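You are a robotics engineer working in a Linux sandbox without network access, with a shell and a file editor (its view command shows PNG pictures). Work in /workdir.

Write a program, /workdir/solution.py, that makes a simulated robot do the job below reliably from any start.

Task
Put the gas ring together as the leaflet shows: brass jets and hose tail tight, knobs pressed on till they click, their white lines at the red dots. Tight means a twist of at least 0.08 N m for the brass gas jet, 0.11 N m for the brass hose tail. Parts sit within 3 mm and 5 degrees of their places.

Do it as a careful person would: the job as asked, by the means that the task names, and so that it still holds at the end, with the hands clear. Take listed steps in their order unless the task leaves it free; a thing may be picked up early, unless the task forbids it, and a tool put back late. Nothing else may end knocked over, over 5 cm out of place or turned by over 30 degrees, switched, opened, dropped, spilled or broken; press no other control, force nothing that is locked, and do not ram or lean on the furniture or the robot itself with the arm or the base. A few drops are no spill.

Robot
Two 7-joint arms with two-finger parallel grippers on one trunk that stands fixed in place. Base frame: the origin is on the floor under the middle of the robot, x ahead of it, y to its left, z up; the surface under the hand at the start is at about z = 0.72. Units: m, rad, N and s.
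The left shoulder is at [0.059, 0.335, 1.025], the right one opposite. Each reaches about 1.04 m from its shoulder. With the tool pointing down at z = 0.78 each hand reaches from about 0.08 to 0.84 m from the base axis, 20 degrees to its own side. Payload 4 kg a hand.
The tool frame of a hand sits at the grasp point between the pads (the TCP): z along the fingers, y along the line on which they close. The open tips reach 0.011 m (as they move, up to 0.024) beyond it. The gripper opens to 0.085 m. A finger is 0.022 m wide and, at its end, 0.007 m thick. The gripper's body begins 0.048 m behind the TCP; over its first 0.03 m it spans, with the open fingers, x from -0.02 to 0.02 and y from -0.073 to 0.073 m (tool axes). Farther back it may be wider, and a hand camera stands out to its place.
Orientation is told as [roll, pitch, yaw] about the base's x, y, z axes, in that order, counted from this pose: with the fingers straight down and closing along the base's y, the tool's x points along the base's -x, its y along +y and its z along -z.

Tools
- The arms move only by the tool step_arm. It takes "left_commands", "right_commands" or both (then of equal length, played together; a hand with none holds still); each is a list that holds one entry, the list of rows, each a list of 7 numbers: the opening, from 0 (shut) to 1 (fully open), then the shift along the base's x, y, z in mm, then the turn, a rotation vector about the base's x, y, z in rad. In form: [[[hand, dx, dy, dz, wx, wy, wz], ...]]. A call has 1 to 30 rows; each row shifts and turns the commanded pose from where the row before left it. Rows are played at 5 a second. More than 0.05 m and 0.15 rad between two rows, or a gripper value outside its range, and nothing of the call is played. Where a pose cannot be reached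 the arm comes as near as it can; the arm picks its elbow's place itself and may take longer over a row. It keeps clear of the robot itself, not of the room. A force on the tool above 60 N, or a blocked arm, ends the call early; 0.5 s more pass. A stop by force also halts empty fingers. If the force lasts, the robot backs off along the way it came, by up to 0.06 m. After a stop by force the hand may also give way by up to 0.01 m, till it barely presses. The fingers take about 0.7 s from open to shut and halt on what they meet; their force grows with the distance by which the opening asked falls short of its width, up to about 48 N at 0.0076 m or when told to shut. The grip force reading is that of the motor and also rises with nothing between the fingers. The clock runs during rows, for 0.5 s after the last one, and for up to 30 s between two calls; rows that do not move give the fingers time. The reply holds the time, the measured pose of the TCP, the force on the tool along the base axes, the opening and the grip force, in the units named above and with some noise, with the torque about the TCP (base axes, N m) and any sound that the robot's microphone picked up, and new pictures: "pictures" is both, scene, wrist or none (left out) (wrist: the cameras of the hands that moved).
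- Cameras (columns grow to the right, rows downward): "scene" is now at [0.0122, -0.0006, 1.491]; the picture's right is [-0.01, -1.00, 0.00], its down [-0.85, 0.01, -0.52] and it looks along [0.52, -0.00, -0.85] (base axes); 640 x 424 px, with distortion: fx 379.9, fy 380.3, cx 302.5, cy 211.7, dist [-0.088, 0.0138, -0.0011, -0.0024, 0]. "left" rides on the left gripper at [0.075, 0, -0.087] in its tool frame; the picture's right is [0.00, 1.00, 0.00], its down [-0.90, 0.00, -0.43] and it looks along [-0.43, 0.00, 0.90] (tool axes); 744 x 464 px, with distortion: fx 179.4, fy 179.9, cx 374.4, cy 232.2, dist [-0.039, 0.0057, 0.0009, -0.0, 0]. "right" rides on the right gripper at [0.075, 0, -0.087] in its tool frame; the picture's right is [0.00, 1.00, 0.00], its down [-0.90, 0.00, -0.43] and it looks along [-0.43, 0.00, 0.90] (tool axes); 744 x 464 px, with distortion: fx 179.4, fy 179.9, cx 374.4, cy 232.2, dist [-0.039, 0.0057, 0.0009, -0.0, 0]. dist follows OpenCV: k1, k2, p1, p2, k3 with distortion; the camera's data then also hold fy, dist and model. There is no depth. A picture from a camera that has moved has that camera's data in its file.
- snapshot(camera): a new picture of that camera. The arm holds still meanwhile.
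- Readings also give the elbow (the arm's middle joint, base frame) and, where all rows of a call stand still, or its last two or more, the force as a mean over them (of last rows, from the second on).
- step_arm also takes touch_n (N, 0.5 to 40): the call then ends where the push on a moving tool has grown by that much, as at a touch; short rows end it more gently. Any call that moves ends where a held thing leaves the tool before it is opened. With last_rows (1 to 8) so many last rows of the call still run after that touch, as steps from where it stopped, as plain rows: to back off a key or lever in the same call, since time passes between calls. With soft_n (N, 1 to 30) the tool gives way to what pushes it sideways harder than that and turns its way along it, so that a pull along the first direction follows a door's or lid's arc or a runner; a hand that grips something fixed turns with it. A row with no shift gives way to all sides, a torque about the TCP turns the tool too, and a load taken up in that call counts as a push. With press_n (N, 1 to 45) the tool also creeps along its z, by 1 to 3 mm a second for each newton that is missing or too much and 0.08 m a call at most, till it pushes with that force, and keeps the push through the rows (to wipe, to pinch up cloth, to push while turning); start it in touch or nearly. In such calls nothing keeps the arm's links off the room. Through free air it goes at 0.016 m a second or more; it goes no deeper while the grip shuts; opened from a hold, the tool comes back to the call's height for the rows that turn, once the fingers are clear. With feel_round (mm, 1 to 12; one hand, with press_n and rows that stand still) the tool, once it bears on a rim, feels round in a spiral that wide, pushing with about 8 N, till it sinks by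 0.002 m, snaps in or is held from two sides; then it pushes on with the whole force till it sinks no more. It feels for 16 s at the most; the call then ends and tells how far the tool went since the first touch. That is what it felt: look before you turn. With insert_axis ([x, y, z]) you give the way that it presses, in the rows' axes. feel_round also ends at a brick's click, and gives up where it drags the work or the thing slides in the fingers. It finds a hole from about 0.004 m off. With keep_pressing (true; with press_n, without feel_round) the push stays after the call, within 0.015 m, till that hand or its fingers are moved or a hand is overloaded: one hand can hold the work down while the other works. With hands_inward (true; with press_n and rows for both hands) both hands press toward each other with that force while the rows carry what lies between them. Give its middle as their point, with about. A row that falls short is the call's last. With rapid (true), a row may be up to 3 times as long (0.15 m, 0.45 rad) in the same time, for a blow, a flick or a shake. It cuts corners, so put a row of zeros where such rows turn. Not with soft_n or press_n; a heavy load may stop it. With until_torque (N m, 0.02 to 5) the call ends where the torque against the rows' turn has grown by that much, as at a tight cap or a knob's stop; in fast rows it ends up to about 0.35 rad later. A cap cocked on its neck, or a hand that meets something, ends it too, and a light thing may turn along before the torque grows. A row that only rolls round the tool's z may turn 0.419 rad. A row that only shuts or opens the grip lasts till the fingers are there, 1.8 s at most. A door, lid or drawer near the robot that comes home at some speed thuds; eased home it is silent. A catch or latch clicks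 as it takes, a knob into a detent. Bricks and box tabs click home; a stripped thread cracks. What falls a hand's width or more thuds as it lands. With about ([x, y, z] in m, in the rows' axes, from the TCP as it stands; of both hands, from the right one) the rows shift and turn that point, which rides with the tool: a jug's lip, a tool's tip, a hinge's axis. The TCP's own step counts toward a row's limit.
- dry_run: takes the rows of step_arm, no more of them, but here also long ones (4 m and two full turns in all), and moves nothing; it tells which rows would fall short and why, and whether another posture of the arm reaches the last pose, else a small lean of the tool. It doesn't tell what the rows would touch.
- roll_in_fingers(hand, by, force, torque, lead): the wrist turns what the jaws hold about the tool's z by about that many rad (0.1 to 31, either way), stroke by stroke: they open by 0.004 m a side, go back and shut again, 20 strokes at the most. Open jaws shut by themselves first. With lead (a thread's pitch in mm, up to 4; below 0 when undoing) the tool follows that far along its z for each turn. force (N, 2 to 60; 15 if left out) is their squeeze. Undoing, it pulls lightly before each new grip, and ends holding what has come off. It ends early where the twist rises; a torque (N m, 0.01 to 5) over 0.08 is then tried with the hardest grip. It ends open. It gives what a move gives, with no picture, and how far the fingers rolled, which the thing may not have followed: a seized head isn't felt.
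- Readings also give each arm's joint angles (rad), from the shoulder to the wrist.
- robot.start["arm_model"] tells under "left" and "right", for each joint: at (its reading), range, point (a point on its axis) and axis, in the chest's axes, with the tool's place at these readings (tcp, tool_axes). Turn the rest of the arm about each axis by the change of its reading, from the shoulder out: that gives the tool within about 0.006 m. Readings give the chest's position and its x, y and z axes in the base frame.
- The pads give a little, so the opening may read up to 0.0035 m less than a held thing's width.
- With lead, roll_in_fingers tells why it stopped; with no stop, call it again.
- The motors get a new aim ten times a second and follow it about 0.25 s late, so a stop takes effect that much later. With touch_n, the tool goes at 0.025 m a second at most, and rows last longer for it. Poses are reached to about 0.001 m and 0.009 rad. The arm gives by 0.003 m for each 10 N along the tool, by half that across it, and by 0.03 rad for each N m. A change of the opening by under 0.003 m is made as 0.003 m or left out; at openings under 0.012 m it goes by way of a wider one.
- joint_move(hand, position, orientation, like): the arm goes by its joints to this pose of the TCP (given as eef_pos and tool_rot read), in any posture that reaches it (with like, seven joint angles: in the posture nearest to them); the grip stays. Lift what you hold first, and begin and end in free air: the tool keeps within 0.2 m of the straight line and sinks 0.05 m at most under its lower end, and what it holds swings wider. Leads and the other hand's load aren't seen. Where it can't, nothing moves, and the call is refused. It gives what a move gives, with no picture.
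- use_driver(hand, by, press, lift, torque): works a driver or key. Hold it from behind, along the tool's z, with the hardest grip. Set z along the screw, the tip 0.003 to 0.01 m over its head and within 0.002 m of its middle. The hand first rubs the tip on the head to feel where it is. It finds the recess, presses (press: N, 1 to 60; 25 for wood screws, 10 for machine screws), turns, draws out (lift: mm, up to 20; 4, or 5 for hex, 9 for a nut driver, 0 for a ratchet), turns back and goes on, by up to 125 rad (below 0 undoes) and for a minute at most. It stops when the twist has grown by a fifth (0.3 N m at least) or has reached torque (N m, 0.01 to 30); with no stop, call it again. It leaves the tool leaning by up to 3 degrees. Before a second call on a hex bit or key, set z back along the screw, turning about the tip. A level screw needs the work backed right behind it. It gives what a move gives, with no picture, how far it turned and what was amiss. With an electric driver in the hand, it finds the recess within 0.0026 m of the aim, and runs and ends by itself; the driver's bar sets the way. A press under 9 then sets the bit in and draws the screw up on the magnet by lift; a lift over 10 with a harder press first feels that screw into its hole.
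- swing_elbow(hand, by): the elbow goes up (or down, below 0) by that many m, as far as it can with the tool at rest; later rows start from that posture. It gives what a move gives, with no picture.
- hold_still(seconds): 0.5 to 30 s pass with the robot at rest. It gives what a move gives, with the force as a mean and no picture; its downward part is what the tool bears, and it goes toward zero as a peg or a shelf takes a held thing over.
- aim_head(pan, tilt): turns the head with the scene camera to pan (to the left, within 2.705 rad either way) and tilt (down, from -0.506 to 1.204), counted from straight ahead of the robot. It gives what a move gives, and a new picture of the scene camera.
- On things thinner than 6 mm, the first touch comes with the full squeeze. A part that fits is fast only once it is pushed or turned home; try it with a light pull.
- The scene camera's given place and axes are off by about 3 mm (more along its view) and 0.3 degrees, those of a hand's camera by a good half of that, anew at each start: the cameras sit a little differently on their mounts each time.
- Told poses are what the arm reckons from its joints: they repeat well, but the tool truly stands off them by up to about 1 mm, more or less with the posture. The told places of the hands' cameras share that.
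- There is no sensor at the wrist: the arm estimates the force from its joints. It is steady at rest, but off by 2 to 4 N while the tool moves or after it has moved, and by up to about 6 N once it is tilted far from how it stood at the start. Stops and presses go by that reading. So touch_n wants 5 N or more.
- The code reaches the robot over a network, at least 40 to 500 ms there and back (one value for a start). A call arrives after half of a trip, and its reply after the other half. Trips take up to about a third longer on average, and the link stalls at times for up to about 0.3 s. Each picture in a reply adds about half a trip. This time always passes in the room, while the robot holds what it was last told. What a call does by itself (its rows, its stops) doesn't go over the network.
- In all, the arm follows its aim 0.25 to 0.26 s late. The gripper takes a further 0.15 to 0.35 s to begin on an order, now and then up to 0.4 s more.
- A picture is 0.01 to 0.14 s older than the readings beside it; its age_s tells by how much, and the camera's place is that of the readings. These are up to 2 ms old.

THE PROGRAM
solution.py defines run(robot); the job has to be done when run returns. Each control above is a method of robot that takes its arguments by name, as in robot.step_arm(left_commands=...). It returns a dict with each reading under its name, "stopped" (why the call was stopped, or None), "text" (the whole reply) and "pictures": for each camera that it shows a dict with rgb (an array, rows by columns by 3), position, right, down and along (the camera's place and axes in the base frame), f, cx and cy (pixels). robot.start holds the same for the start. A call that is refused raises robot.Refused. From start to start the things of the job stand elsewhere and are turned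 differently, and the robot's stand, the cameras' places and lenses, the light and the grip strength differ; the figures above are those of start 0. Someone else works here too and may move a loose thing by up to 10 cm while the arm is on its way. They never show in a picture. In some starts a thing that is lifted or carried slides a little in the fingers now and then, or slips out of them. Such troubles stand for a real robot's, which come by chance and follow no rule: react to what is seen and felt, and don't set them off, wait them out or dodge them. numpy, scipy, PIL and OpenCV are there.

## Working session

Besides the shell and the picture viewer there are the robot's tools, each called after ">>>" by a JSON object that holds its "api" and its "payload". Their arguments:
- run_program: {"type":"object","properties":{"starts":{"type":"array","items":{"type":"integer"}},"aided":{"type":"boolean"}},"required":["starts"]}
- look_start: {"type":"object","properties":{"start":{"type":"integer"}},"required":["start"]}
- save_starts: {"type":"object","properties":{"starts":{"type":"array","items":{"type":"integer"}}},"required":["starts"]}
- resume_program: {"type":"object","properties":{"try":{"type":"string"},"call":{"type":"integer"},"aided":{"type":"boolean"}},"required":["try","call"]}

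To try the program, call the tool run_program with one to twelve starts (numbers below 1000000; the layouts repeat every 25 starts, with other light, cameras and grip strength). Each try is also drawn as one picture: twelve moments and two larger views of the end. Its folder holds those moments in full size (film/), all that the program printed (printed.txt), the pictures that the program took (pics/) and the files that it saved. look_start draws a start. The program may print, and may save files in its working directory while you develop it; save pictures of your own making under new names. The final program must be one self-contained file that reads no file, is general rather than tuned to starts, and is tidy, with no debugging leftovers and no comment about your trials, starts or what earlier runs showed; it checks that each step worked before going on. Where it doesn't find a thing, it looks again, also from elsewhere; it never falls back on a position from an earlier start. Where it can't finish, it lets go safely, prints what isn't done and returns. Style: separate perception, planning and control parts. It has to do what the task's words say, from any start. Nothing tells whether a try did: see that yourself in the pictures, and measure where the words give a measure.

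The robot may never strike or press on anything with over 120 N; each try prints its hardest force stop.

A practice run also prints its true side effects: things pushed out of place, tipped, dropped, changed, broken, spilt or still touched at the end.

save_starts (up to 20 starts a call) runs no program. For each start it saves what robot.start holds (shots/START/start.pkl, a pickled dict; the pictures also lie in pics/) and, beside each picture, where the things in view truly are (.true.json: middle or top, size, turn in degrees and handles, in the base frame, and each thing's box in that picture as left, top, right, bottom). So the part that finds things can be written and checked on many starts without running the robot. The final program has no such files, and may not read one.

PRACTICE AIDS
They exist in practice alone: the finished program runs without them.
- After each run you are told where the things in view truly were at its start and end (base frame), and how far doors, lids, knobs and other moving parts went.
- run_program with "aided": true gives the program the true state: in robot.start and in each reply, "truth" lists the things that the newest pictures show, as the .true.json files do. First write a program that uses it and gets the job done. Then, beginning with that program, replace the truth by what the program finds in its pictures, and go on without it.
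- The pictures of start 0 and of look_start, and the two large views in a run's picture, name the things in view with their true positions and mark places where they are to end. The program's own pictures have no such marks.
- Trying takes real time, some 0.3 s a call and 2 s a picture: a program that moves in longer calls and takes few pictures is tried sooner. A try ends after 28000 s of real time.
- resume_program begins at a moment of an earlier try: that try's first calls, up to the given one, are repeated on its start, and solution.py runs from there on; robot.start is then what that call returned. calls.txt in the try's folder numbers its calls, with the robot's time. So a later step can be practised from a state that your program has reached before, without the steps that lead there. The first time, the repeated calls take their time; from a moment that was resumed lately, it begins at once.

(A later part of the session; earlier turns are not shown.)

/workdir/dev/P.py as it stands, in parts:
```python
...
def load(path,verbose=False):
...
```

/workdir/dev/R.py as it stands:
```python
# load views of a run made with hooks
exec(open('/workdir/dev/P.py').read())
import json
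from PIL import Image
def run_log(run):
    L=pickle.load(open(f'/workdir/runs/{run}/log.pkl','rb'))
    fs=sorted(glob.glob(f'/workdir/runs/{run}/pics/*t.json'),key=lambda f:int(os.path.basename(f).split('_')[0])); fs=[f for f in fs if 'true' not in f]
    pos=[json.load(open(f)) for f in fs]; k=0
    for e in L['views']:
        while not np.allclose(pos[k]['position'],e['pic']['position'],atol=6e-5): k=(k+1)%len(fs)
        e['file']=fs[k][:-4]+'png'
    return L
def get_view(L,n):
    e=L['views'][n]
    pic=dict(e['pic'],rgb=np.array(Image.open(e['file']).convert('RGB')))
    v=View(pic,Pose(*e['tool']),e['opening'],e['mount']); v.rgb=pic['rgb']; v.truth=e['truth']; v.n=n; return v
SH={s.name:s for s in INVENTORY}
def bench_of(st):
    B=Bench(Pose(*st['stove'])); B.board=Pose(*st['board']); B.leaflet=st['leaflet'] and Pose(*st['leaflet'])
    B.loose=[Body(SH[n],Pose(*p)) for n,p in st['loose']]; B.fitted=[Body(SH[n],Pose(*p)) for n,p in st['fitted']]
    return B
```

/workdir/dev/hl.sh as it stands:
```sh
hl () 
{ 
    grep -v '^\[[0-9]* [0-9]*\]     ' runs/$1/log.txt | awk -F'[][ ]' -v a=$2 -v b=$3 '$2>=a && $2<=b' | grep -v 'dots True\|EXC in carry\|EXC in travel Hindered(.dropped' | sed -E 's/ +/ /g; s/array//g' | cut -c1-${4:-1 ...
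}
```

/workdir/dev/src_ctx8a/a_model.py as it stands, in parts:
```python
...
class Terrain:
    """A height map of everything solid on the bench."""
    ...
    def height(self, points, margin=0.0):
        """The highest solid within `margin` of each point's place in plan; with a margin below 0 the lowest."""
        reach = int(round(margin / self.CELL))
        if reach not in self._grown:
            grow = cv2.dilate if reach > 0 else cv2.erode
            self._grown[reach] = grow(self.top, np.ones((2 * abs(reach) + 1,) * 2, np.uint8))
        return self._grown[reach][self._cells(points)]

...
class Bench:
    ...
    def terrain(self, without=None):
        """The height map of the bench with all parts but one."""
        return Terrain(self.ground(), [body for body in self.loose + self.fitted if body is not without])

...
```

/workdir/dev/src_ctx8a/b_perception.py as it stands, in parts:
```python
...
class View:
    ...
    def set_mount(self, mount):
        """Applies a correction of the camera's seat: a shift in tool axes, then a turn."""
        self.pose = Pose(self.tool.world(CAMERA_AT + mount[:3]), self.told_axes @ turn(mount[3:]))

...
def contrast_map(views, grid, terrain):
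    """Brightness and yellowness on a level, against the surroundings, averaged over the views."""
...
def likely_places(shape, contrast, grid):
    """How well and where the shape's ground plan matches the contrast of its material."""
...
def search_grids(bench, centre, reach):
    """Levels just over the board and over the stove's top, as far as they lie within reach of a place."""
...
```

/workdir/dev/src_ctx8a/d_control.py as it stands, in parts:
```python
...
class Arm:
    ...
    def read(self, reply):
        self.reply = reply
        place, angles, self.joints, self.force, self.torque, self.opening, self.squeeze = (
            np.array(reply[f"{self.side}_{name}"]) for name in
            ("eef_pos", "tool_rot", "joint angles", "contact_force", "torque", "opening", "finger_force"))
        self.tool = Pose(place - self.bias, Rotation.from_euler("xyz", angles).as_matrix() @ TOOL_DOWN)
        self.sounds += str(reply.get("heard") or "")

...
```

>>> {"api": "run_program", "payload": {"starts": [110,114,115,118,120,123], "aided": true}}

```text
start 110: the program ran to its end; ended at 1547 s after 650 calls; force stops 0; side effects: none; picture: runs/018_start110/film.png
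truly, at the start (base frame, m): burner drip ring middle [0.558, 0.462, 0.737], turned 46.0 degrees; burner throat middle [0.85, 0.276, 0.739], turned -142.0 degrees; large flame crown middle [0.675, -0.147, 0.736], turned -90.0 degrees; large burner cap middle [0.535, 0.32, 0.737], turned 33.0 degrees; round pan support middle [0.794, 0.464, 0.763], turned -5.0 degrees; burner drip ring middle [0.542, -0.313, 0.737], turned 175.0 degrees; burner throat middle [0.823, -0.138, 0.739], turned 173.0 degrees; small flame crown middle [0.667, 0.526, 0.736], turned -176.0 degrees; small burner cap middle [0.549, -0.142, 0.737], turned -104.0 degrees; round pan support middle [0.723, -0.269, 0.763], turned -90.0 degrees; brass gas jet middle [0.535, 0.136, 0.739], turned 32.0 degrees; gas ring knob middle [0.54, 0.233, 0.74], turned -115.0 degrees; brass gas jet middle [0.521, 0.053, 0.739], turned -31.0 degrees; gas ring knob middle [0.539, -0.021, 0.74], turned 124.0 degrees; brass hose tail middle [0.543, 0.093, 0.748], turned -90.0 degrees; table gas ring middle [0.693, 0.093, 0.761], turned -90.0 degrees
truly, at the end (base frame, m): burner drip ring middle [0.717, 0.189, 0.779], turned -117.0 degrees; burner throat middle [0.717, 0.189, 0.795], turned -170.0 degrees; large flame crown middle [0.717, 0.189, 0.815], turned 44.0 degrees; large burner cap middle [0.717, 0.189, 0.822], turned 94.0 degrees; round pan support middle [0.717, 0.19, 0.805], turned -90.0 degrees; burner drip ring middle [0.718, -0.004, 0.779], turned -165.0 degrees; burner throat middle [0.717, -0.004, 0.795], turned 121.0 degrees; small flame crown middle [0.718, -0.004, 0.815], turned 161.0 degrees; small burner cap middle [0.717, -0.003, 0.822], turned 72.0 degrees; round pan support middle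 [0.717, -0.004, 0.805], turned 0.0 degrees; gas ring knob middle [0.618, 0.141, 0.785], turned -90.0 degrees; gas ring knob middle [0.618, 0.044, 0.785], turned -89.0 degrees; brass hose tail middle [0.773, 0.093, 0.798], turned -148.0 degrees
[514 1209] SWEEP
The gas ring is put together.
[650 1547] end; cpu 162 rss 556

start 114: the program ran to its end; ended at 2027 s after 890 calls; force stops 0; side effects: parrilla jet right on the floor; picture: runs/018_start114/film.png
truly, at the start (base frame, m): burner drip ring middle [0.547, 0.385, 0.737], turned 61.0 degrees; burner throat middle [0.794, 0.233, 0.749], turned 13.0 degrees; large flame crown middle [0.675, -0.247, 0.736], turned -90.0 degrees; large burner cap middle [0.575, 0.255, 0.737], turned -90.0 degrees; round pan support middle [0.777, 0.397, 0.761], turned -149.0 degrees; burner drip ring middle [0.537, -0.374, 0.737], turned 92.0 degrees; burner throat middle [0.76, -0.242, 0.749], turned -90.0 degrees; small flame crown middle [0.675, 0.233, 0.736], turned -90.0 degrees; small burner cap middle [0.537, -0.199, 0.737], turned -90.0 degrees; round pan support middle [0.723, -0.369, 0.763], turned -90.0 degrees; brass gas jet middle [0.518, 0.049, 0.739], turned 67.0 degrees; gas ring knob middle [0.532, 0.163, 0.74], turned 81.0 degrees; brass gas jet middle [0.488, -0.047, 0.729], turned -89.0 degrees; gas ring knob middle [0.499, -0.097, 0.736], turned -165.0 degrees; brass hose tail middle [0.55, 0.003, 0.739], turned 95.0 degrees; table gas ring middle [0.693, -0.007, 0.761], turned -90.0 degrees
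truly, at the end (base frame, m): burner drip ring middle [0.724, 0.095, 0.783], turned -82.0 degrees; burner throat middle [0.718, -0.104, 0.795], turned -164.0 degrees; large flame crown middle [0.675, -0.247, 0.736], turned -90.0 degrees; large burner cap middle [0.574, 0.253, 0.737], turned -90.0 degrees; round pan support middle [0.717, 0.09, 0.805], turned -180.0 degrees; burner drip ring middle [0.718, -0.105, 0.779], turned 89.0 degrees; burner throat middle [0.76, -0.242, 0.749], turned -90.0 degrees; small flame crown middle [0.718, -0.104, 0.815], turned -60.0 degrees; small burner cap middle [0.718, -0.104, 0.822], turned -86.0 degrees; round pan support middle [0.717, -0.105, 0.805], turned 1.0 degrees; brass gas jet middle [0.717, 0.09, 0.798], turned 26.0 degrees; gas ring knob middle [0.618, 0.041, 0.785], turned -90.0 degrees; gas ring knob middle [0.618, -0.056, 0.785], turned -90.0 degrees; brass hose tail middle [0.773, -0.007, 0.798], turned -100.0 degrees
truly, parts that move: fridge door turns from 0 (shut) to 120 (open) degrees: 0 at the start, 0 to 0 on the way, 0 at the end
[188 430] SWEEP
[220 504] SWEEP
[249 578] SWEEP
[300 699] SWEEP
[332 776] SWEEP
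[360 840] SWEEP
[386 898] GAVE UP Unfinished("the right gas jet can't be found")
[706 1588] GAVE UP Unfinished("the left burner throat can't be placed: it slips from the fingers")
The gas ring is put together.
[890 2027] end; cpu 241 rss 763

start 115: the program ran to its end; ended at 2131 s after 813 calls; force stops 0; side effects: none; picture: runs/018_start115/film.png
truly, at the start (base frame, m): burner drip ring middle [0.56, 0.449, 0.737], turned 111.0 degrees; burner throat middle [0.833, 0.103, 0.739], turned -178.0 degrees; large flame crown middle [0.695, -0.192, 0.736], turned -92.0 degrees; large burner cap middle [0.602, 0.282, 0.737], turned -50.0 degrees; round pan support middle [0.788, 0.483, 0.759], turned 114.0 degrees; burner drip ring middle [0.517, -0.405, 0.735], turned 165.0 degrees; burner throat middle [0.77, -0.21, 0.749], turned -179.0 degrees; small flame crown middle [0.692, 0.287, 0.736], turned 11.0 degrees; small burner cap middle [0.533, -0.222, 0.737], turned -145.0 degrees; round pan support middle [0.709, -0.409, 0.762], turned 0.0 degrees; brass gas jet middle [0.543, 0.103, 0.739], turned -90.0 degrees; gas ring knob middle [0.561, 0.201, 0.74], turned -180.0 degrees; brass gas jet middle [0.519, -0.076, 0.739], turned 83.0 degrees; gas ring knob middle [0.503, -0.153, 0.737], turned 131.0 degrees; brass hose tail middle [0.487, 0.022, 0.729], turned 176.0 degrees; table gas ring middle [0.693, 0.043, 0.761], turned -90.0 degrees
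truly, at the end (base frame, m): burner drip ring middle [0.721, 0.141, 0.782], turned 83.0 degrees; burner throat middle [0.719, 0.141, 0.797], turned 134.0 degrees; large flame crown middle [0.695, -0.191, 0.736], turned -92.0 degrees; large burner cap middle [0.602, 0.282, 0.737], turned -50.0 degrees; round pan support middle [0.717, 0.141, 0.805], turned 90.0 degrees; burner drip ring middle [0.719, -0.053, 0.779], turned 113.0 degrees; burner throat middle [0.718, -0.053, 0.795], turned -84.0 degrees; small flame crown middle [0.718, -0.053, 0.815], turned 0.0 degrees; small burner cap middle [0.718, -0.054, 0.822], turned -131.0 degrees; round pan support middle [0.717, -0.053, 0.805], turned 91.0 degrees; brass gas jet middle [0.717, 0.14, 0.798], turned -14.0 degrees; gas ring knob middle [0.618, 0.091, 0.785], turned -89.0 degrees; gas ring knob middle [0.618, -0.006, 0.785], turned -90.0 degrees; brass hose tail middle [0.773, 0.043, 0.798], turned -31.0 degrees
[35 98] find_parts 14 of 15
[80 270] SWEEP
[623 1640] GAVE UP Unfinished("the left burner throat can't be placed: it slips from the fingers")
The gas ring is put together.
[813 2131] end; cpu 269 rss 738

start 118: the program ran to its end; ended at 1424 s after 611 calls; force stops 0; side effects: none; picture: runs/018_start118/film.png
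truly, at the start (base frame, m): burner drip ring middle [0.538, 0.534, 0.737], turned 93.0 degrees; burner throat middle [0.773, 0.447, 0.749], turned 145.0 degrees; large flame crown middle [0.675, -0.097, 0.736], turned -90.0 degrees; large burner cap middle [0.562, 0.381, 0.737], turned 70.0 degrees; round pan support middle [0.745, 0.583, 0.761], turned -1.0 degrees; burner drip ring middle [0.521, -0.242, 0.737], turned -17.0 degrees; burner throat middle [0.835, -0.1, 0.739], turned -36.0 degrees; small flame crown middle [0.675, 0.383, 0.736], turned -90.0 degrees; small burner cap middle [0.512, -0.1, 0.737], turned -93.0 degrees; round pan support middle [0.723, -0.219, 0.763], turned -90.0 degrees; brass gas jet middle [0.552, 0.196, 0.739], turned -105.0 degrees; gas ring knob middle [0.5, 0.239, 0.736], turned -93.0 degrees; brass gas jet middle [0.543, 0.083, 0.739], turned -90.0 degrees; gas ring knob middle [0.512, -0.031, 0.74], turned -109.0 degrees; brass hose tail middle [0.543, 0.143, 0.748], turned -90.0 degrees; table gas ring middle [0.693, 0.143, 0.761], turned -90.0 degrees
truly, at the end (base frame, m): burner drip ring middle [0.717, 0.24, 0.779], turned 12.0 degrees; burner throat middle [0.717, 0.24, 0.795], turned 19.0 degrees; large flame crown middle [0.718, 0.24, 0.815], turned 0.0 degrees; large burner cap middle [0.718, 0.24, 0.822], turned 61.0 degrees; round pan support middle [0.716, 0.241, 0.805], turned -90.0 degrees; burner drip ring middle [0.718, 0.047, 0.779], turned 62.0 degrees; burner throat middle [0.717, 0.046, 0.795], turned -25.0 degrees; small flame crown middle [0.718, 0.046, 0.815], turned 93.0 degrees; small burner cap middle [0.717, 0.046, 0.822], turned -105.0 degrees; round pan support middle [0.717, 0.047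, 0.805], turned 0.0 degrees; gas ring knob middle [0.618, 0.191, 0.785], turned -90.0 degrees; gas ring knob middle [0.618, 0.094, 0.785], turned -91.0 degrees; brass hose tail middle [0.773, 0.143, 0.798], turned -122.0 degrees; gas ring board middle [0.655, 0.143, 0.725], turned -90.0 degrees
truly, parts that move: fridge door turns from 0 (shut) to 120 (open) degrees: 0 at the start, 0 to 0 on the way, 0 at the end
The gas ring is put together.
[611 1424] end; cpu 178 rss 567

start 120: the program ran to its end; ended at 1518 s after 613 calls; force stops 0; side effects: none; picture: runs/018_start120/film.png
truly, at the start (base frame, m): burner drip ring middle [0.599, 0.424, 0.737], turned 122.0 degrees; burner throat middle [0.796, 0.313, 0.749], turned -28.0 degrees; large flame crown middle [0.675, -0.197, 0.736], turned -90.0 degrees; large burner cap middle [0.575, 0.305, 0.737], turned -90.0 degrees; round pan support middle [0.777, 0.442, 0.761], turned 4.0 degrees; burner drip ring middle [0.523, -0.38, 0.737], turned -82.0 degrees; burner throat middle [0.76, -0.192, 0.749], turned -90.0 degrees; small flame crown middle [0.52, 0.233, 0.736], turned -107.0 degrees; small burner cap middle [0.515, -0.18, 0.737], turned -151.0 degrees; round pan support middle [0.723, -0.319, 0.763], turned -90.0 degrees; brass gas jet middle [0.519, 0.062, 0.739], turned -121.0 degrees; gas ring knob middle [0.547, 0.17, 0.74], turned -4.0 degrees; brass gas jet middle [0.521, -0.044, 0.739], turned -76.0 degrees; gas ring knob middle [0.521, -0.113, 0.74], turned 168.0 degrees; brass hose tail middle [0.514, 0.022, 0.738], turned -169.0 degrees; table gas ring middle [0.693, 0.043, 0.761], turned -90.0 degrees
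truly, at the end (base frame, m): burner drip ring middle [0.718, 0.14, 0.779], turned -161.0 degrees; burner throat middle [0.717, 0.139, 0.795], turned 30.0 degrees; large flame crown middle [0.717, 0.14, 0.815], turned 32.0 degrees; large burner cap middle [0.717, 0.139, 0.822], turned -80.0 degrees; round pan support middle [0.716, 0.139, 0.805], turned -90.0 degrees; burner drip ring middle [0.717, -0.055, 0.779], turned -96.0 degrees; burner throat middle [0.717, -0.054, 0.795], turned -119.0 degrees; small flame crown middle [0.717, -0.053, 0.815], turned 85.0 degrees; small burner cap middle [0.717, -0.052, 0.822], turned 59.0 degrees; round pan support middle [0.718, -0.053, 0.805], turned 90.0 degrees; gas ring knob middle [0.618, 0.091, 0.785], turned -90.0 degrees; gas ring knob middle [0.618, -0.006, 0.785], turned -91.0 degrees; brass hose tail middle [0.773, 0.043, 0.798], turned 102.0 degrees
The gas ring is put together.
[613 1518] end; cpu 183 rss 536

start 123: the program ran to its end; ended at 1652 s after 691 calls; force stops 0; side effects: none; picture: runs/018_start123/film.png
truly, at the start (base frame, m): burner drip ring middle [0.563, 0.381, 0.737], turned -120.0 degrees; burner throat middle [0.842, 0.226, 0.739], turned -47.0 degrees; large flame crown middle [0.585, -0.31, 0.736], turned 174.0 degrees; large burner cap middle [0.551, 0.199, 0.737], turned -131.0 degrees; round pan support middle [0.742, 0.374, 0.761], turned -155.0 degrees; burner drip ring middle [0.544, -0.479, 0.737], turned 72.0 degrees; burner throat middle [0.859, -0.251, 0.739], turned 11.0 degrees; small flame crown middle [0.667, 0.196, 0.736], turned 81.0 degrees; small burner cap middle [0.501, -0.318, 0.734], turned 160.0 degrees; round pan support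 middle [0.722, -0.336, 0.763], turned 80.0 degrees; brass gas jet middle [0.539, 0.036, 0.739], turned 3.0 degrees; gas ring knob middle [0.54, 0.083, 0.74], turned -115.0 degrees; brass gas jet middle [0.518, -0.134, 0.739], turned -107.0 degrees; gas ring knob middle [0.514, -0.215, 0.74], turned 179.0 degrees; brass hose tail middle [0.518, -0.018, 0.739], turned -57.0 degrees; table gas ring middle [0.693, -0.057, 0.761], turned -90.0 degrees
truly, at the end (base frame, m): burner drip ring middle [0.717, 0.039, 0.779], turned 120.0 degrees; burner throat middle [0.716, -0.154, 0.795], turned 177.0 degrees; large flame crown middle [0.717, 0.039, 0.815], turned 129.0 degrees; large burner cap middle [0.717, 0.04, 0.822], turned -156.0 degrees; round pan support middle [0.717, 0.04, 0.805], turned -180.0 degrees; burner drip ring middle [0.718, -0.154, 0.779], turned 58.0 degrees; burner throat middle [0.718, 0.04, 0.795], turned 142.0 degrees; small flame crown middle [0.717, -0.154, 0.815], turned 34.0 degrees; small burner cap middle [0.718, -0.154, 0.822], turned 6.0 degrees; round pan support middle [0.717, -0.154, 0.805], turned -180.0 degrees; gas ring knob middle [0.618, -0.008, 0.785], turned -90.0 degrees; gas ring knob middle [0.618, -0.105, 0.785], turned -91.0 degrees; brass hose tail middle [0.773, -0.057, 0.798], turned -77.0 degrees
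truly, parts that move: fridge door turns from 0 (shut) to 120 (open) degrees: 0 at the start, 0 to 0 on the way, 0 at the end
[305 732] SWEEP
The gas ring is put together.
[691 1652] end; cpu 187 rss 639
```

```bash
cd /workdir; for r in 110 114 115 118 120 123; do echo -n "$r drops: "; grep -c DROP runs/018_start$r/log.txt; done; source dev/hl.sh; grep -n '=====' runs/018_start115/log.txt | tr '\n' ' '; echo; hl 018_start115 380 625 150 | grep -v 'deliver False\|sits_on\|find_parts\|^\[[0-9 ]*\] [a-z ]* \[.*score' | head -120
```

```text
110 drops: 18
114 drops: 16
115 drops: 18
118 drops: 18
120 drops: 17
123 drops: 15
92:[55 173] ===== hose tail 264:[166 476] ===== left gas jet 318:[196 538] ===== right gas jet 371:[226 606] ===== left knob 508:[314 825] ===== right knob 608:[372 962] ===== left drip ring 660:[402 1034] ===== right drip ring 718:[435 1115] ===== left burner throat 1005:[626 1646] ===== right burner throat 1084:[670 1759] ===== right small flame crown 1133:[698 1823] ===== right small burner cap 1187:[728 1891] ===== left pan support 1274:[776 2028] ===== right pan support 
[381 982] SEARCH left drip ring [663.7 246.2 830.9]
[389 1006] inspect True [196, 197, 198, 199] drip ring [637.1 290.5 751.6] tilt 3 yaw 0 score 0.65 TRUE err [-0.9 0.5 -0.4] tilt 3 yaw 88.0 z [0.741, 
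[389 1006] FOUND drip ring [637.1 290.5 751.6] tilt 3 yaw 0 score 0.65 TRUE err [-0.9 0.5 -0.4] tilt 3 yaw 88.0 z [0.741, 0.762]
[389 1006] plan drip ring ('left', 37, 38, 'seat')
[390 1011] confirm view 200 drip ring [637.1 290.5 751.8] tilt 3 yaw 0 score 0.64 TRUE err [-0.9 0.5 -0.2] tilt 3 yaw 88.0 z [0.741, 0.762] moved [ 0.
[398 1027] deliver True off [0.3 0.5 0.3] o 0.0053
[402 1034] inspect True [201, 202] drip ring [716.6 141. 779.5] tilt 0 yaw -15 score 0.56 TRUE err [-0.4 0. 0.5] tilt 0 yaw 74.0 z [0.772, 0.787]
[402 1034] ===== right drip ring
[408 1051] inspect True [203, 204, 205, 206] drip ring [ 516.2 -405.3 734.4] tilt 11 yaw 1 score 0.65 TRUE err [-0.8 -0.3 -0.6] tilt 11 yaw 165.0 z [0
[408 1051] plan drip ring ('right', 27, 38, 'seat')
[409 1055] confirm view 207 drip ring [ 516.2 -405.3 734.4] tilt 11 yaw 1 score 0.64 TRUE err [-0.8 -0.3 -0.6] tilt 11 yaw 165.0 z [0.716, 0.753] move
[413 1064] DROP drip ring row 7 at [ 558.3 -288.1 810.3]
[416 1068] SEARCH right drip ring [ 554.4 -288.4 816.7]
[422 1084] inspect True [212, 213] drip ring [ 563.7 -311.1 737.5] tilt 0 yaw -0 score 0.64 TRUE err [-0.3 -0.1 0.5] tilt 0 yaw 126.0 z [0.73, 0.745]
[422 1084] FOUND drip ring [ 563.7 -311.1 737.5] tilt 0 yaw -0 score 0.64 TRUE err [-0.3 -0.1 0.5] tilt 0 yaw 126.0 z [0.73, 0.745]
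[422 1084] plan drip ring ('right', 38, 38, 'seat')
[423 1088] confirm view 214 drip ring [ 563. -309.9 737.5] tilt 0 yaw -1 score 0.57 TRUE err [-1. 1.1 0.5] tilt 0 yaw 126.0 z [0.73, 0.745] moved [-0.
[431 1105] deliver True off [ 0.4 -0.4 -0.7] o 0.0056
[435 1115] inspect True [215, 216] drip ring [717.2 -53.6 779.5] tilt 0 yaw -15 score 0.53 TRUE err [-0.8 0.4 0.5] tilt 0 yaw 113.0 z [0.772, 0.787]
[435 1115] ===== left burner throat
[435 1115] plan burner throat ('left', 19, 19, 'seat')
[437 1123] confirm view 217 burner throat [832.4 103.1 739. ] tilt 0 yaw -3 score 0.52 TRUE err [-0.6 0.1 -0. ] tilt 0 yaw -178.0 z [0.72, 0.758] move
[441 1132] DROP burner throat row 5 at [716.7 140.7 825.2]
[444 1136] SEARCH left burner throat [716.7 140.6 844.2]
[452 1160] inspect True [222, 223, 224, 225] burner throat [742.6 160.1 797.6] tilt 82 yaw 7 score 0.51 TRUE err [-0.4 0.1 0.6] tilt 81 yaw -152.0 z [
[452 1160] FOUND burner throat [742.6 160.1 797.6] tilt 82 yaw 7 score 0.51 TRUE err [-0.4 0.1 0.6] tilt 81 yaw -152.0 z [0.762, 0.832]
[452 1160] plan burner throat ('left', 46, 38, 'seat')
[453 1164] confirm view 226 burner throat [742.6 160.1 797.6] tilt 82 yaw 6 score 0.51 TRUE err [-0.4 0.1 0.6] tilt 81 yaw -152.0 z [0.762, 0.832] mov
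[458 1173] DROP burner throat row 2 at [748.5 138.3 850.2]
[461 1179] SEARCH left burner throat [738.9 153.6 856.2]
[470 1215] inspect True [231, 232, 233, 234] burner throat [747.9 153.7 798. ] tilt 80 yaw -2 score 0.53 TRUE err [-0.1 -0.3 -0. ] tilt 80 yaw -160.0 
[470 1215] FOUND burner throat [747.9 153.7 798. ] tilt 80 yaw -2 score 0.53 TRUE err [-0.1 -0.3 -0. ] tilt 80 yaw -160.0 z [0.764, 0.831]
[470 1215] plan burner throat ('left', 45, 38, 'seat')
[471 1221] confirm view 235 burner throat [747.8 153.8 798.1] tilt 80 yaw -2 score 0.53 TRUE err [-0.2 -0.2 0.1] tilt 80 yaw -160.0 z [0.764, 0.831] m
[481 1258] deliver True off [2.4 2.1 5.1] o 0.0444
[487 1270] inspect True [236, 237, 238, 239] burner throat [718.7 140.9 797.6] tilt 10 yaw -75 score 0.61 TRUE err [-0.3 -0.1 -0.4] tilt 10 yaw 105.0 
[487 1270] plan burner throat ('left', 10, 19, (([ 609.8, -207.3, 730. ]), 0))
[488 1276] confirm view 240 burner throat [718.7 140.9 797.5] tilt 10 yaw -74 score 0.61 TRUE err [-0.3 -0.1 -0.5] tilt 10 yaw 105.0 z [0.774, 0.821] 
[493 1287] STOP stopped in row 10 (left hand): the held thing left the tool; the commanded pose is now the measured one
[493 1287] EXC in travel Hindered('stopped in row 10 (left hand): the held thing left the tool; the commanded pose is now the
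[496 1293] SEARCH left burner throat [ 628.6 -147. 844.7]
[504 1317] inspect True [245, 246, 247, 248] burner throat [ 616.6 -103.1 792.7] tilt 80 yaw 17 score 0.60 TRUE err [-0.4 -0.1 -0.3] tilt 80 yaw 125.0
[504 1317] FOUND burner throat [ 616.6 -103.1 792.7] tilt 80 yaw 17 score 0.60 TRUE err [-0.4 -0.1 -0.3] tilt 80 yaw 125.0 z [0.758, 0.828]
[504 1317] plan burner throat ('right', 43, 38, (([ 609.8, -207.3, 730. ]), 0))
[506 1326] confirm view 249 burner throat [ 616.6 -103.1 792.5] tilt 80 yaw 17 score 0.59 TRUE err [-0.4 -0.1 -0.5] tilt 80 yaw 125.0 z [0.758, 0.828]
[514 1343] deliver True off [-0.1 0.6 -0.3] o 0.0451
[518 1350] inspect True [250, 251] burner throat [ 609.6 -206.5 749. ] tilt 0 yaw 105 score 0.61 TRUE err [-0.4 0.5 -0. ] tilt 0 yaw -173.0 z [0.73, 0
[518 1350] plan burner throat ('right', 28, 28, 'seat')
[519 1353] confirm view 252 burner throat [ 609.7 -206.4 749. ] tilt 0 yaw 105 score 0.51 TRUE err [-0.3 0.6 -0. ] tilt 0 yaw -173.0 z [0.73, 0.768] m
[527 1372] deliver True off [0.7 0.4 3.9] o 0.0449
[534 1390] inspect True [253, 254, 255, 256] burner throat [718.3 140.9 797.6] tilt 9 yaw -164 score 0.60 TRUE err [-0.7 -0.1 -0.4] tilt 9 yaw -89.0 z
[534 1390] plan burner throat ('left', 10, 19, (([ 609.8, -207.3, 730. ]), 0))
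[535 1394] confirm view 257 burner throat [718.3 140.9 797.5] tilt 10 yaw -164 score 0.58 TRUE err [-0.7 -0.1 -0.5] tilt 9 yaw -89.0 z [0.775, 0.82] m
[544 1412] deliver True off [ 0.4 0.2 -0.1] o 0.0456
[549 1424] inspect True [258, 259] burner throat [ 610. -206.5 749. ] tilt 0 yaw 135 score 0.58 TRUE err [-1. 0.5 -0. ] tilt 0 yaw -150.0 z [0.73, 0.7
[549 1424] plan burner throat ('right', 28, 28, 'seat')
[550 1427] confirm view 260 burner throat [ 610.2 -206.6 749. ] tilt 0 yaw 135 score 0.47 TRUE err [-0.8 0.4 -0. ] tilt 0 yaw -150.0 z [0.73, 0.768] m
[559 1463] deliver True off [4.9 2. 4.6] o 0.0444
[566 1481] inspect True [261, 262, 263, 264] burner throat [718.5 139.8 797.6] tilt 9 yaw 105 score 0.61 TRUE err [-0.5 -0.2 -0.4] tilt 8 yaw 178.0 z 
[566 1481] plan burner throat ('left', 19, 19, (([ 609.8, -207.3, 730. ]), 0))
[567 1484] confirm view 265 burner throat [718.5 139.8 797.6] tilt 9 yaw 105 score 0.60 TRUE err [-0.5 -0.2 -0.4] tilt 8 yaw 178.0 z [0.775, 0.82] mov
[576 1502] deliver True off [0.3 0.1 0.3] o 0.046
[581 1515] inspect True [266, 267] burner throat [ 610.3 -206.9 749. ] tilt 0 yaw 105 score 0.59 TRUE err [ 0.3 0.1 -0. ] tilt 0 yaw 179.0 z [0.73, 0.
[581 1515] plan burner throat ('right', 28, 28, 'seat')
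[582 1522] confirm view 268 burner throat [ 609.9 -206.5 749. ] tilt 0 yaw 105 score 0.51 TRUE err [-0.1 0.5 -0. ] tilt 0 yaw 179.0 z [0.73, 0.768] mo
[591 1560] deliver True off [2.6 2.3 4.2] o 0.0444
[598 1578] inspect True [269, 270, 271, 272] burner throat [718.1 140.6 797.4] tilt 9 yaw -105 score 0.60 TRUE err [-0.9 -0.4 0.4] tilt 9 yaw -31.0 z 
[598 1578] plan burner throat ('left', 11, 19, (([ 609.8, -207.3, 730. ]), 0))
[599 1583] confirm view 273 burner throat [718.1 140.6 797.3] tilt 9 yaw -105 score 0.59 TRUE err [-0.9 -0.4 0.3] tilt 9 yaw -31.0 z [0.774, 0.821] mo
[608 1603] deliver True off [-0.2 0.2 0.2] o 0.0444
[613 1616] inspect True [274, 275] burner throat [ 609.8 -206.9 749. ] tilt 0 yaw 150 score 0.54 TRUE err [-0.2 0.1 -0. ] tilt 0 yaw -135.0 z [0.73, 0
[613 1616] plan burner throat ('right', 28, 28, 'seat')
[614 1620] confirm view 276 burner throat [ 609.7 -206.9 749. ] tilt 0 yaw 150 score 0.50 TRUE err [-0.3 0.1 -0. ] tilt 0 yaw -135.0 z [0.73, 0.768] m
[621 1637] deliver True off [0.9 0.4 3.7] o 0.0456
[623 1640] EXC in fit_part Unfinished("the left burner throat can't be placed: it slips from the fingers")
[623 1640] GAVE UP Unfinished("the left burner throat can't be placed: it slips from the fingers")
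```

```bash
cd /workdir; source dev/hl.sh; f() { hl $1 $2 $3 ${4:-150} | grep -v 'deliver False\|sits_on\|confirm view\|dots\|measure_stove'; }; echo 115; f 018_start115 35 166 140| grep -v '^\[[0-9 ]*\] [a-z ]* \[.*score' | head -50; echo 110;  f 018_start110 500 545; echo 123; f 018_start123 292 335
```

```text
115
[35 98] take_stock
[35 98] find_parts 14 of 15
[35 98] SWEEP
[55 173] find_parts 15 of 15
[55 173] ===== hose tail
[59 213] inspect True [50, 51, 52, 53] hose tail [486.9 22.3 728.5] tilt 105 yaw -13 score 0.54 TRUE err [-0.1 0.3 -0.5] tilt 106 yaw 176.0 
[59 213] plan hose tail ('right', 53, 35, (([619.8, 37.1, 775.2]), 18))
[64 227] DROP hose tail row 4 at [503.4 39.3 817.7]
[68 235] SEARCH hose tail [501.6 21.8 813.9]
[72 244] find_parts 2 of 3
[76 258] inspect True [59, 60, 61, 62] hose tail [500.5 115.1 729. ] tilt 104 yaw -14 score 0.45 TRUE err [ 1.5 0.1 -0. ] tilt 106 yaw 169.0
[80 270] inspect False [63, 64, 65, 66] hose tail [584.2 162.3 745.4] tilt 119 yaw -27 score 0.32 TRUE err [85.2 47.3 16.4] tilt 106 yaw 169
[80 270] SWEEP
[100 315] find_parts 1 of 3
[105 334] inspect True [85, 86, 87, 88] hose tail [500.9 115. 729.7] tilt 102 yaw -10 score 0.44 TRUE err [ 1.9 -0. 0.7] tilt 106 yaw 169.0 
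[105 334] FOUND hose tail [500.5 115.1 729. ] tilt 104 yaw -14 score 0.45 TRUE err [ 1.5 0.1 -0. ] tilt 106 yaw 169.0 z [0.71, 0.748]
[105 334] plan hose tail ('right', 16, 0, (([637.1, 42.7, 786. ]), 106))
[116 359] deliver True off [-0.4 -0.1 -0.4] o 0.0221
[122 369] inspect True [90, 91, 92, 93] hose tail [619.8 45.4 780.1] tilt 105 yaw 4 score 0.64 TRUE err [-0.2 0.4 -0.9] tilt 106 yaw -105.0 
[122 369] plan hose tail ('right', 29, 59, (([614.3, 42.7, 775.1]), 18))
[127 385] DROP hose tail row 6 at [629.2 54.8 818.9]
[130 390] SEARCH hose tail [620.3 39.2 818.6]
[134 399] find_parts 1 of 3
[138 412] inspect True [99, 100, 101, 102] hose tail [642.4 28.3 780.7] tilt 106 yaw 7 score 0.70 TRUE err [-0.6 0.3 -0.3] tilt 106 yaw 81.0
[138 412] FOUND hose tail [642.4 28.3 780.7] tilt 106 yaw 7 score 0.70 TRUE err [-0.6 0.3 -0.3] tilt 106 yaw 81.0 z [0.763, 0.799]
[138 412] plan hose tail ('left', 30, 59, (([614.3, 42.7, 775.1]), 18))
[147 436] deliver True off [-0.6 -0.1 0.4] o 0.0211
[151 444] inspect True [104, 105] hose tail [610.5 44. 790. ] tilt 0 yaw 162 score 0.70 TRUE err [-0.5 0. -0. ] tilt 0 yaw -2.0 z [0.772, 0.
[151 444] plan hose tail ('left', 19, 19, 'seat')
[160 465] deliver True off [ 0.3 -0.8 -0.5] o 0.0211
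[164 471] inspect True [107, 108] hose tail [772.6 43. 798. ] tilt 0 yaw 136 score 0.69 TRUE err [-0.4 -0. -0. ] tilt 0 yaw -31.0 z [0.78, 0
[166 476] ===== left gas jet
[166 476] plan gas jet ('left', 0, 0, 'seat')
110
[502 1180] SEARCH right small burner cap [650.9 -60. 849.6]
[506 1189] find_parts 1 of 3
[506 1189] small burner cap [763.8 96.4 805.6] tilt 85 yaw 33 score 0.41 TRUE err [204.8 350.4 68.6
[510 1200] inspect True [213, 214, 215, 216] small burner cap [717.5 -5.9 823. ] tilt 0 yaw 3 score 0.39 TRUE err [158.5 248.1 86. ] tilt 180 yaw 30.0
[514 1209] inspect False [217, 218, 219, 220] small burner cap [763.8 96.4 805.6] tilt 85 yaw 33 score 0.21 TRUE err [204.8 350.4 68.6] tilt 180 yaw 3
[514 1209] SWEEP
[534 1255] find_parts 3 of 3
[534 1255] small burner cap [ 559.1 -254.7 737.8] tilt 180 yaw 90 score 0.61 TRUE err [ 0.1 -0.7 0.
[534 1255] small burner cap [814.6 510.4 737.5] tilt 10 yaw 2 score 0.38 TRUE err [255.6 764.4 0.5]
[534 1255] small burner cap [ 773.6 -284.9 749.2] tilt 40 yaw -9 score 0.36 TRUE err [214.6 -30.9 1
[538 1268] inspect True [239, 240, 241, 242] small burner cap [ 559.6 -254.8 737.8] tilt 180 yaw -90 score 0.57 TRUE err [ 0.6 -0.8 0.8] tilt 180 yaw 
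[538 1268] FOUND small burner cap [ 559.6 -254.8 737.8] tilt 180 yaw -90 score 0.57 TRUE err [ 0.6 -0.8 0.8] tilt 180 yaw 30.0 z [0.73, 0.745]
[538 1268] plan small burner cap ('right', 45, 60, (([615.5, -23.6, 792.6]), 75))
123
[296 702] inspect False [127, 128, 129, 130] burner throat [808.5 389. 752.6] tilt 32 yaw 3 score 0.22 TRUE err [-33.5 163. 13.6] tilt 0 yaw -47.0 z [
[296 702] SEARCH left burner throat [808.5 389. 752.6]
[301 718] find_parts 0 of 3
[305 732] inspect False [135, 136, 137, 138] burner throat [723.3 36.1 796. ] tilt 0 yaw 4 score 0.23 TRUE err [-118.7 -189.9 57. ] tilt 0 yaw -47.0 z
[305 732] SWEEP
[325 778] find_parts 1 of 3
[325 778] burner throat [ 858.4 -252.2 740. ] tilt 0 yaw -3 score 0.64 TRUE err [-0.6 -1.2 1. ] ti
[327 790] inspect True [157, 158] burner throat [ 858.9 -251.9 740. ] tilt 0 yaw -3 score 0.60 TRUE err [-0.1 -0.9 1. ] tilt 0 yaw 11.0 z [0.72, 0.758
[327 790] FOUND burner throat [ 858.9 -251.9 740. ] tilt 0 yaw -3 score 0.60 TRUE err [-0.1 -0.9 1. ] tilt 0 yaw 11.0 z [0.72, 0.758]
[327 790] plan burner throat ('right', 19, 19, 'seat')
[332 803] DROP burner throat row 2 at [ 827.9 -187.6 834.5]
[335 808] SEARCH left burner throat [ 828. -187.7 853.5]
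```

```bash
cd /workdir; source dev/hl.sh; hl 018_start123 1 45 130 | grep -v dots | head -60; hl 018_start115 1 36 130; hl 018_start123 335 420 130 | grep 'FOUND\|=====\|SEARCH'
```

```text
[7 22] calibrate (([-2. , 0.3, 2. , -0.8, 0.7, 0.2]), ([693.1, -56.5, 772.6]), np.float64(0.07))
[15 48] calibrate (([ 0.1, 2.3, -1.5, -0.8, 0.4, 0.2]), ([693.2, -57.9, 773. ]), np.float64(-0.01))
[15 48] SWEEP
[32 87] take_stock
[32 87] find_parts 15 of 15
[32 87] pan support [743.2 374.1 760.6] tilt 7 yaw 71 score 0.73 TRUE err [ 1.2 0.1 -0.4] tilt 7 
[32 87] pan support [ 722.2 -337. 764. ] tilt 0 yaw 35 score 0.66 TRUE err [ 0.2 -1. 1. ] tilt
[32 87] drip ring [ 544.3 -480.6 738.5] tilt 0 yaw 0 score 0.60 TRUE err [ 0.3 -1.6 1.5] tilt 0 
[32 87] drip ring [563.5 379.6 738.5] tilt 0 yaw 1 score 0.58 TRUE err [ 0.5 -1.4 1.5] tilt 0 yaw
[32 87] large flame crown [ 585.1 -311.1 737. ] tilt 0 yaw -0 score 0.66 TRUE err [ 0.1 -1.1 1. 
[32 87] large burner cap [551.3 198.3 738.5] tilt 0 yaw -1 score 0.66 TRUE err [ 0.3 -0.7 1.5] ti
[32 87] burner throat [841.6 224.2 740. ] tilt 0 yaw -1 score 0.70 TRUE err [-0.4 -1.8 1. ] tilt 
[32 87] burner throat [808.5 389. 752.6] tilt 32 yaw 3 score 0.51 TRUE err [-33.5 163. 13.6] ti
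[32 87] small flame crown [667.4 195.3 737. ] tilt 0 yaw -0 score 0.67 TRUE err [ 0.4 -0.7 1. ] t
[32 87] small burner cap [ 501. -319.1 734.4] tilt 28 yaw -7 score 0.64 TRUE err [-0. -1.1 0.4
[32 87] hose tail [517.7 -18.3 739. ] tilt 104 yaw 3 score 0.60 TRUE err [-0.3 -0.3 -0. ] tilt 106
[32 87] knob [ 514.1 -216.4 741. ] tilt 0 yaw -2 score 0.72 TRUE err [ 0.1 -1.4 1. ] tilt 0 yaw 
[32 87] knob [540.3 82.2 741. ] tilt 0 yaw 65 score 0.69 TRUE err [ 0.3 -0.8 1. ] tilt 0 yaw -11
[32 87] gas jet [ 518.1 -134.9 740. ] tilt 0 yaw -8 score 0.73 TRUE err [ 0.1 -0.9 1. ] tilt 0 y
[32 87] gas jet [539.2 35.2 740. ] tilt 0 yaw 1 score 0.72 TRUE err [ 0.2 -0.8 1. ] tilt 0 yaw 3
[32 87] ===== hose tail
[36 128] inspect True [29, 30, 31, 32] hose tail [517.8 -18.5 740.1] tilt 105 yaw 3 score 0.66 TRUE err [-0.2 -0.5 1.1] tilt 106 y
[36 128] plan hose tail ('right', 54, 53, (([620.8, -58.2, 777.5]), 0))
[37 132] confirm view 33 hose tail [517.8 -18.5 739.9] tilt 105 yaw 2 score 0.64 TRUE err [-0.2 -0.5 0.9] tilt 106 yaw -57.0 z [0.
[41 140] DROP hose tail row 7 at [542.1 -13.9 829.8]
[41 140] deliver False off [-78.6 44.3 52.3] o 0.0512
[41 140] deliver False off [33.9 -9.9 85.2] o 0.0512
[44 145] SEARCH hose tail [537. -30.8 826.7]
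[8 26] calibrate (([-0.2, 1.2, -2.2, -1. , 0.4, -0.2]), ([693.1, 43.6, 772.2]), np.float64(0.1))
[16 52] calibrate (([ 0.3, 1.5, -2. , -0.3, 0.9, 0.2]), ([692.6, 43.5, 772. ]), np.float64(0.21))
[16 52] SWEEP
[35 98] take_stock
[35 98] find_parts 14 of 15
[35 98] pan support [ 709.6 -409.4 760.1] tilt 7 yaw 45 score 0.62 TRUE err [ 0.6 -0.4 -1.9] tilt
[35 98] drip ring [559. 448.8 737.5] tilt 0 yaw 0 score 0.61 TRUE err [-1. -0.2 0.5] tilt 0 yaw
[35 98] drip ring [ 516.6 -405.4 734. ] tilt 11 yaw 1 score 0.58 TRUE err [-0.4 -0.4 -1. ] tilt 1
[35 98] large flame crown [ 694.7 -191.5 736. ] tilt 0 yaw 1 score 0.62 TRUE err [-0.3 0.5 -0. ]
[35 98] large burner cap [600.9 282.3 737.5] tilt 0 yaw -1 score 0.60 TRUE err [-1.1 0.3 0.5] ti
[35 98] burner throat [ 769.6 -209.4 749. ] tilt 0 yaw 0 score 0.66 TRUE err [-0.4 0.6 -0. ] til
[35 98] burner throat [832.2 103.3 739. ] tilt 0 yaw -1 score 0.61 TRUE err [-0.8 0.3 -0. ] tilt 
[35 98] small flame crown [691.2 287. 736. ] tilt 0 yaw 1 score 0.63 TRUE err [-0.8 0. -0. ] ti
[35 98] small burner cap [ 533. -221.9 737.5] tilt 0 yaw -0 score 0.57 TRUE err [0. 0.1 0.5] ti
[35 98] hose tail [486.7 21.8 728.4] tilt 105 yaw -21 score 0.57 TRUE err [-0.3 -0.2 -0.6] tilt 1
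[35 98] knob [559.9 201.3 740. ] tilt 0 yaw 1 score 0.66 TRUE err [-1.1 0.3 -0. ] tilt 0 yaw -180
[35 98] knob [ 503. -152.5 737.1] tilt 35 yaw -44 score 0.62 TRUE err [-0. 0.5 0.1] tilt 36 y
[35 98] gas jet [518.7 -75.9 739. ] tilt 0 yaw -3 score 0.74 TRUE err [-0.3 0.1 -0. ] tilt 0 yaw 
[35 98] gas jet [542.1 103.1 739. ] tilt 0 yaw 5 score 0.73 TRUE err [-0.9 0.1 -0. ] tilt 0 yaw -
[35 98] SWEEP
[335 808] SEARCH left burner throat [ 828. -187.7 853.5]
[343 830] FOUND burner throat [ 855.2 -302.7 741.2] tilt 80 yaw -1 score 0.61 TRUE err [ 0.2 -0.7 0.2] tilt 80 yaw -3.0 z [0.71, 0
[372 900] ===== right burner throat
[380 915] SEARCH right burner throat [773.9 17.7 853.5]
[388 938] FOUND burner throat [873.7 -79.5 742.3] tilt 81 yaw 1 score 0.64 TRUE err [ 0.7 -0.5 1.3] tilt 80 yaw -29.0 z [0.712, 0.
[415 1003] ===== left large flame crown
```

```bash
cd /workdir; cat > dev/t33.py <<'E'
exec(open('dev/R.py').read())
run=sys.argv[1]; L=run_log(run); st=L['states'][0]; B=bench_of(st); known=B.loose; B.loose=[]
V=[get_view(L,n) for n,e in enumerate(L['views']) if e['call']<=int(sys.argv[2]) and n>=7]; print(len(V),[L['views'][v.n]['side'][0] for v in V])
V=[v for v in V if not (v.n<9 and L['views'][v.n]['side']=='right')]
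[v.set_mount(st["arms"]["left"][0]) for v in V if L['views'][v.n]['side']=='left']
sh=SH[sys.argv[3]]
big=[b for b in known if b.shape.size>sh.size]; ter=Terrain(B.terrain(),big); G=search_grids(B,B.board.p,1)
t0=time.time()
for name,maps in (('old',[(contrast_map(V,g,B.terrain()),g) for g in G]),('new',[(contrast_map(V,g,ter)*(ter.height(g,.003)==B.terrain().height(g,.003))[...,None],g) for g in G])):
    pl=sorted((s for l in maps for s in likely_places(sh,*l)),key=lambda s:-s[0]); print(name,time.time()-t0)
    for r,p in pl[:12]: print(round(r,2),p*1000,[ (b.shape.name,round(np.linalg.norm((b.middle-p)[:2])*1000)) for b in known if np.linalg.norm((b.middle-p)[:2])<.08])
m=maps[0][0]; Image.fromarray(np.clip(128+150*np.vstack([m[::-1,::-1,0],m[::-1,::-1,1]]),0,255).astype(np.uint8)).resize((1240,1000)).save('dev/v/a.png')
E
python dev/t33.py 018_start123 32 'burner throat'; python dev/t33.py 018_start115 35 'pan support'
```

```text
22 ['r', 'l', 'l', 'l', 'l', 'l', 'l', 'l', 'l', 'l', 'l', 'l', 'l', 'r', 'r', 'r', 'r', 'r', 'r', 'r', 'r', 'r']
old 2.182006359100342
0.6 [852.75 231.79 741.03] [('burner throat', 13)]
0.59 [ 500.75 -318.21  741.03] [('small burner cap', 1)]
0.47 [834.75 423.79 741.03] [('burner throat', 44)]
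0.43 [ 512.75 -214.21  741.03] [('knob', 3), ('gas jet', 79)]
0.4 [696.75 467.79 741.03] []
0.4 [540.75  81.79 741.03] [('knob', 1), ('gas jet', 47)]
0.4 [554.75 205.79 741.03] [('large burner cap', 8)]
0.39 [ 864.75 -250.21  741.03] []
0.35 [714.75 463.79 741.03] []
0.3 [782.75 387.79 741.03] [('pan support', 42), ('burner throat', 26)]
0.28 [748.75 411.79 741.03] [('pan support', 38), ('burner throat', 64)]
0.26 [718.75 307.79 741.03] [('pan support', 71)]
new 2.1936702728271484
0.6 [852.75 231.79 741.03] [('burner throat', 13)]
0.6 [ 500.75 -318.21  741.03] [('small burner cap', 1)]
0.43 [ 512.75 -214.21  741.03] [('knob', 3), ('gas jet', 79)]
0.4 [540.75  81.79 741.03] [('knob', 1), ('gas jet', 47)]
0.39 [ 864.75 -250.21  741.03] []
0.36 [836.75 425.79 741.03] [('burner throat', 46)]
0.32 [772.75 393.79 741.03] [('pan support', 36), ('burner throat', 36)]
0.31 [730.75 411.79 741.03] [('pan support', 40)]
0.24 [698.75 467.79 741.03] []
0.24 [714.75 463.79 741.03] []
0.24 [450.75 277.79 741.03] []
0.21 [450.75 413.79 741.03] []
25 ['r', 'l', 'l', 'l', 'l', 'l', 'l', 'l', 'l', 'l', 'l', 'l', 'l', 'l', 'l', 'l', 'r', 'r', 'r', 'r', 'r', 'r', 'r', 'r', 'r']
old 2.533041477203369
0.21 [ 709.82 -405.34  739.96] [('pan support', 4)]
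0.18 [833.82 494.66 739.96] [('pan support', 4)]
0.1 [943.82 540.66 739.96] []
0.09 [819.82 484.66 739.96] [('pan support', 21)]
0.09 [811.82 496.66 739.96] [('pan support', 26)]
0.07 [ 591.82 -465.34  739.96] []
0.06 [ 617.82 -443.34  739.96] []
0.06 [ 715.82 -531.34  739.96] []
0.06 [771.82 460.66 739.96] [('pan support', 75)]
0.06 [943.82 518.66 739.96] []
0.05 [647.82 292.66 739.96] [('large burner cap', 47), ('small flame crown', 44)]
0.05 [903.82 588.66 739.96] []
new 2.5455288887023926
0.21 [ 709.82 -405.34  739.96] [('pan support', 4)]
0.18 [833.82 494.66 739.96] [('pan support', 4)]
0.1 [943.82 540.66 739.96] []
0.09 [819.82 484.66 739.96] [('pan support', 21)]
0.09 [811.82 496.66 739.96] [('pan support', 26)]
0.07 [ 591.82 -465.34  739.96] []
0.06 [ 617.82 -443.34  739.96] []
0.06 [ 715.82 -531.34  739.96] []
0.06 [771.82 460.66 739.96] [('pan support', 75)]
0.06 [943.82 518.66 739.96] []
0.05 [647.82 292.66 739.96] [('large burner cap', 47), ('small flame crown', 44)]
0.05 [903.82 588.66 739.96] []
```

```bash
cd /workdir; python - <<'E'
import pickle
L=pickle.load(open('runs/018_start115/log.pkl','rb')); last=None
for n,e in enumerate(L['views']):
    t=[(t['centre'],t['tilt'],t['yaw']) for t in e['truth'] if 'pan support' in t['name'] and t['centre'][1]>.3 and 'size' in t]
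    if t and t!=last: print(n,e['call'],e['side'],t); last=t
E
source dev/hl.sh; hl 018_start115 55 55 130 | head -5;  hl 018_start115 728 776 150 | head -12
```

```text
2 3 right [([0.788, 0.483, 0.759], 5, 114.0)]
16 19 left [([0.838, 0.496, 0.758], 4, 113.0)]
236 484 left [([0.839, 0.496, 0.758], 4, 113.0)]
323 742 left [([0.831, 0.474, 0.759], 5, 120.0)]
332 758 left [([0.773, 0.315, 0.763], 0, 107.0)]
[55 173] find_parts 15 of 15
[55 173] pan support [ 709.2 -409. 760.7] tilt 7 yaw 45 score 0.62 TRUE err [ 0.2 0. -1.3] tilt
[55 173] pan support [837.5 496.3 757.8] tilt 4 yaw 158 score 0.58 TRUE err [-0.5 0.3 -0.2] tilt 4
[55 173] drip ring [559.3 449. 737.5] tilt 0 yaw -0 score 0.62 TRUE err [-0.7 -0. 0.5] tilt 0 ya
[55 173] drip ring [ 516.7 -405.1 734.6] tilt 11 yaw 1 score 0.59 TRUE err [-0.3 -0.1 -0.4] tilt 1
[728 1891] inspect True [314, 315, 316, 317] small burner cap [716.8 -53.5 822.5] tilt 0 yaw -14 score 0.45 TRUE err [-1.2 0.5 0.5] tilt 0 yaw -131.0 
[728 1891] sits_on right small burner cap True [-0.1 -0.1 0. ]
[728 1891] ===== left pan support
[733 1907] inspect True [318, 319, 320, 321] pan support [838.4 496.1 758.1] tilt 4 yaw 158 score 0.60 TRUE err [-0.6 0.1 0.1] tilt 4 yaw 113.0 z [0.7
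[733 1907] plan pan support ('left', 35, 38, 'seat')
[734 1912] confirm view 322 pan support [838.4 496.1 758. ] tilt 4 yaw 158 score 0.62 TRUE err [-0.6 0.1 0. ] tilt 4 yaw 113.0 z [0.719, 0.797] spiner
[738 1920] HEARD thud
[738 1920] DROP pan support row 2 at [812.7 424.4 831.3]
[738 1920] deliver False off [ 96.4 283.8 59.4] o 0.036
[738 1920] deliver False off [-23.7 -70.3 106.2] o 0.036
[741 1925] SEARCH left pan support [814.2 425.5 864.3]
[745 1934] find_parts 1 of 3
```

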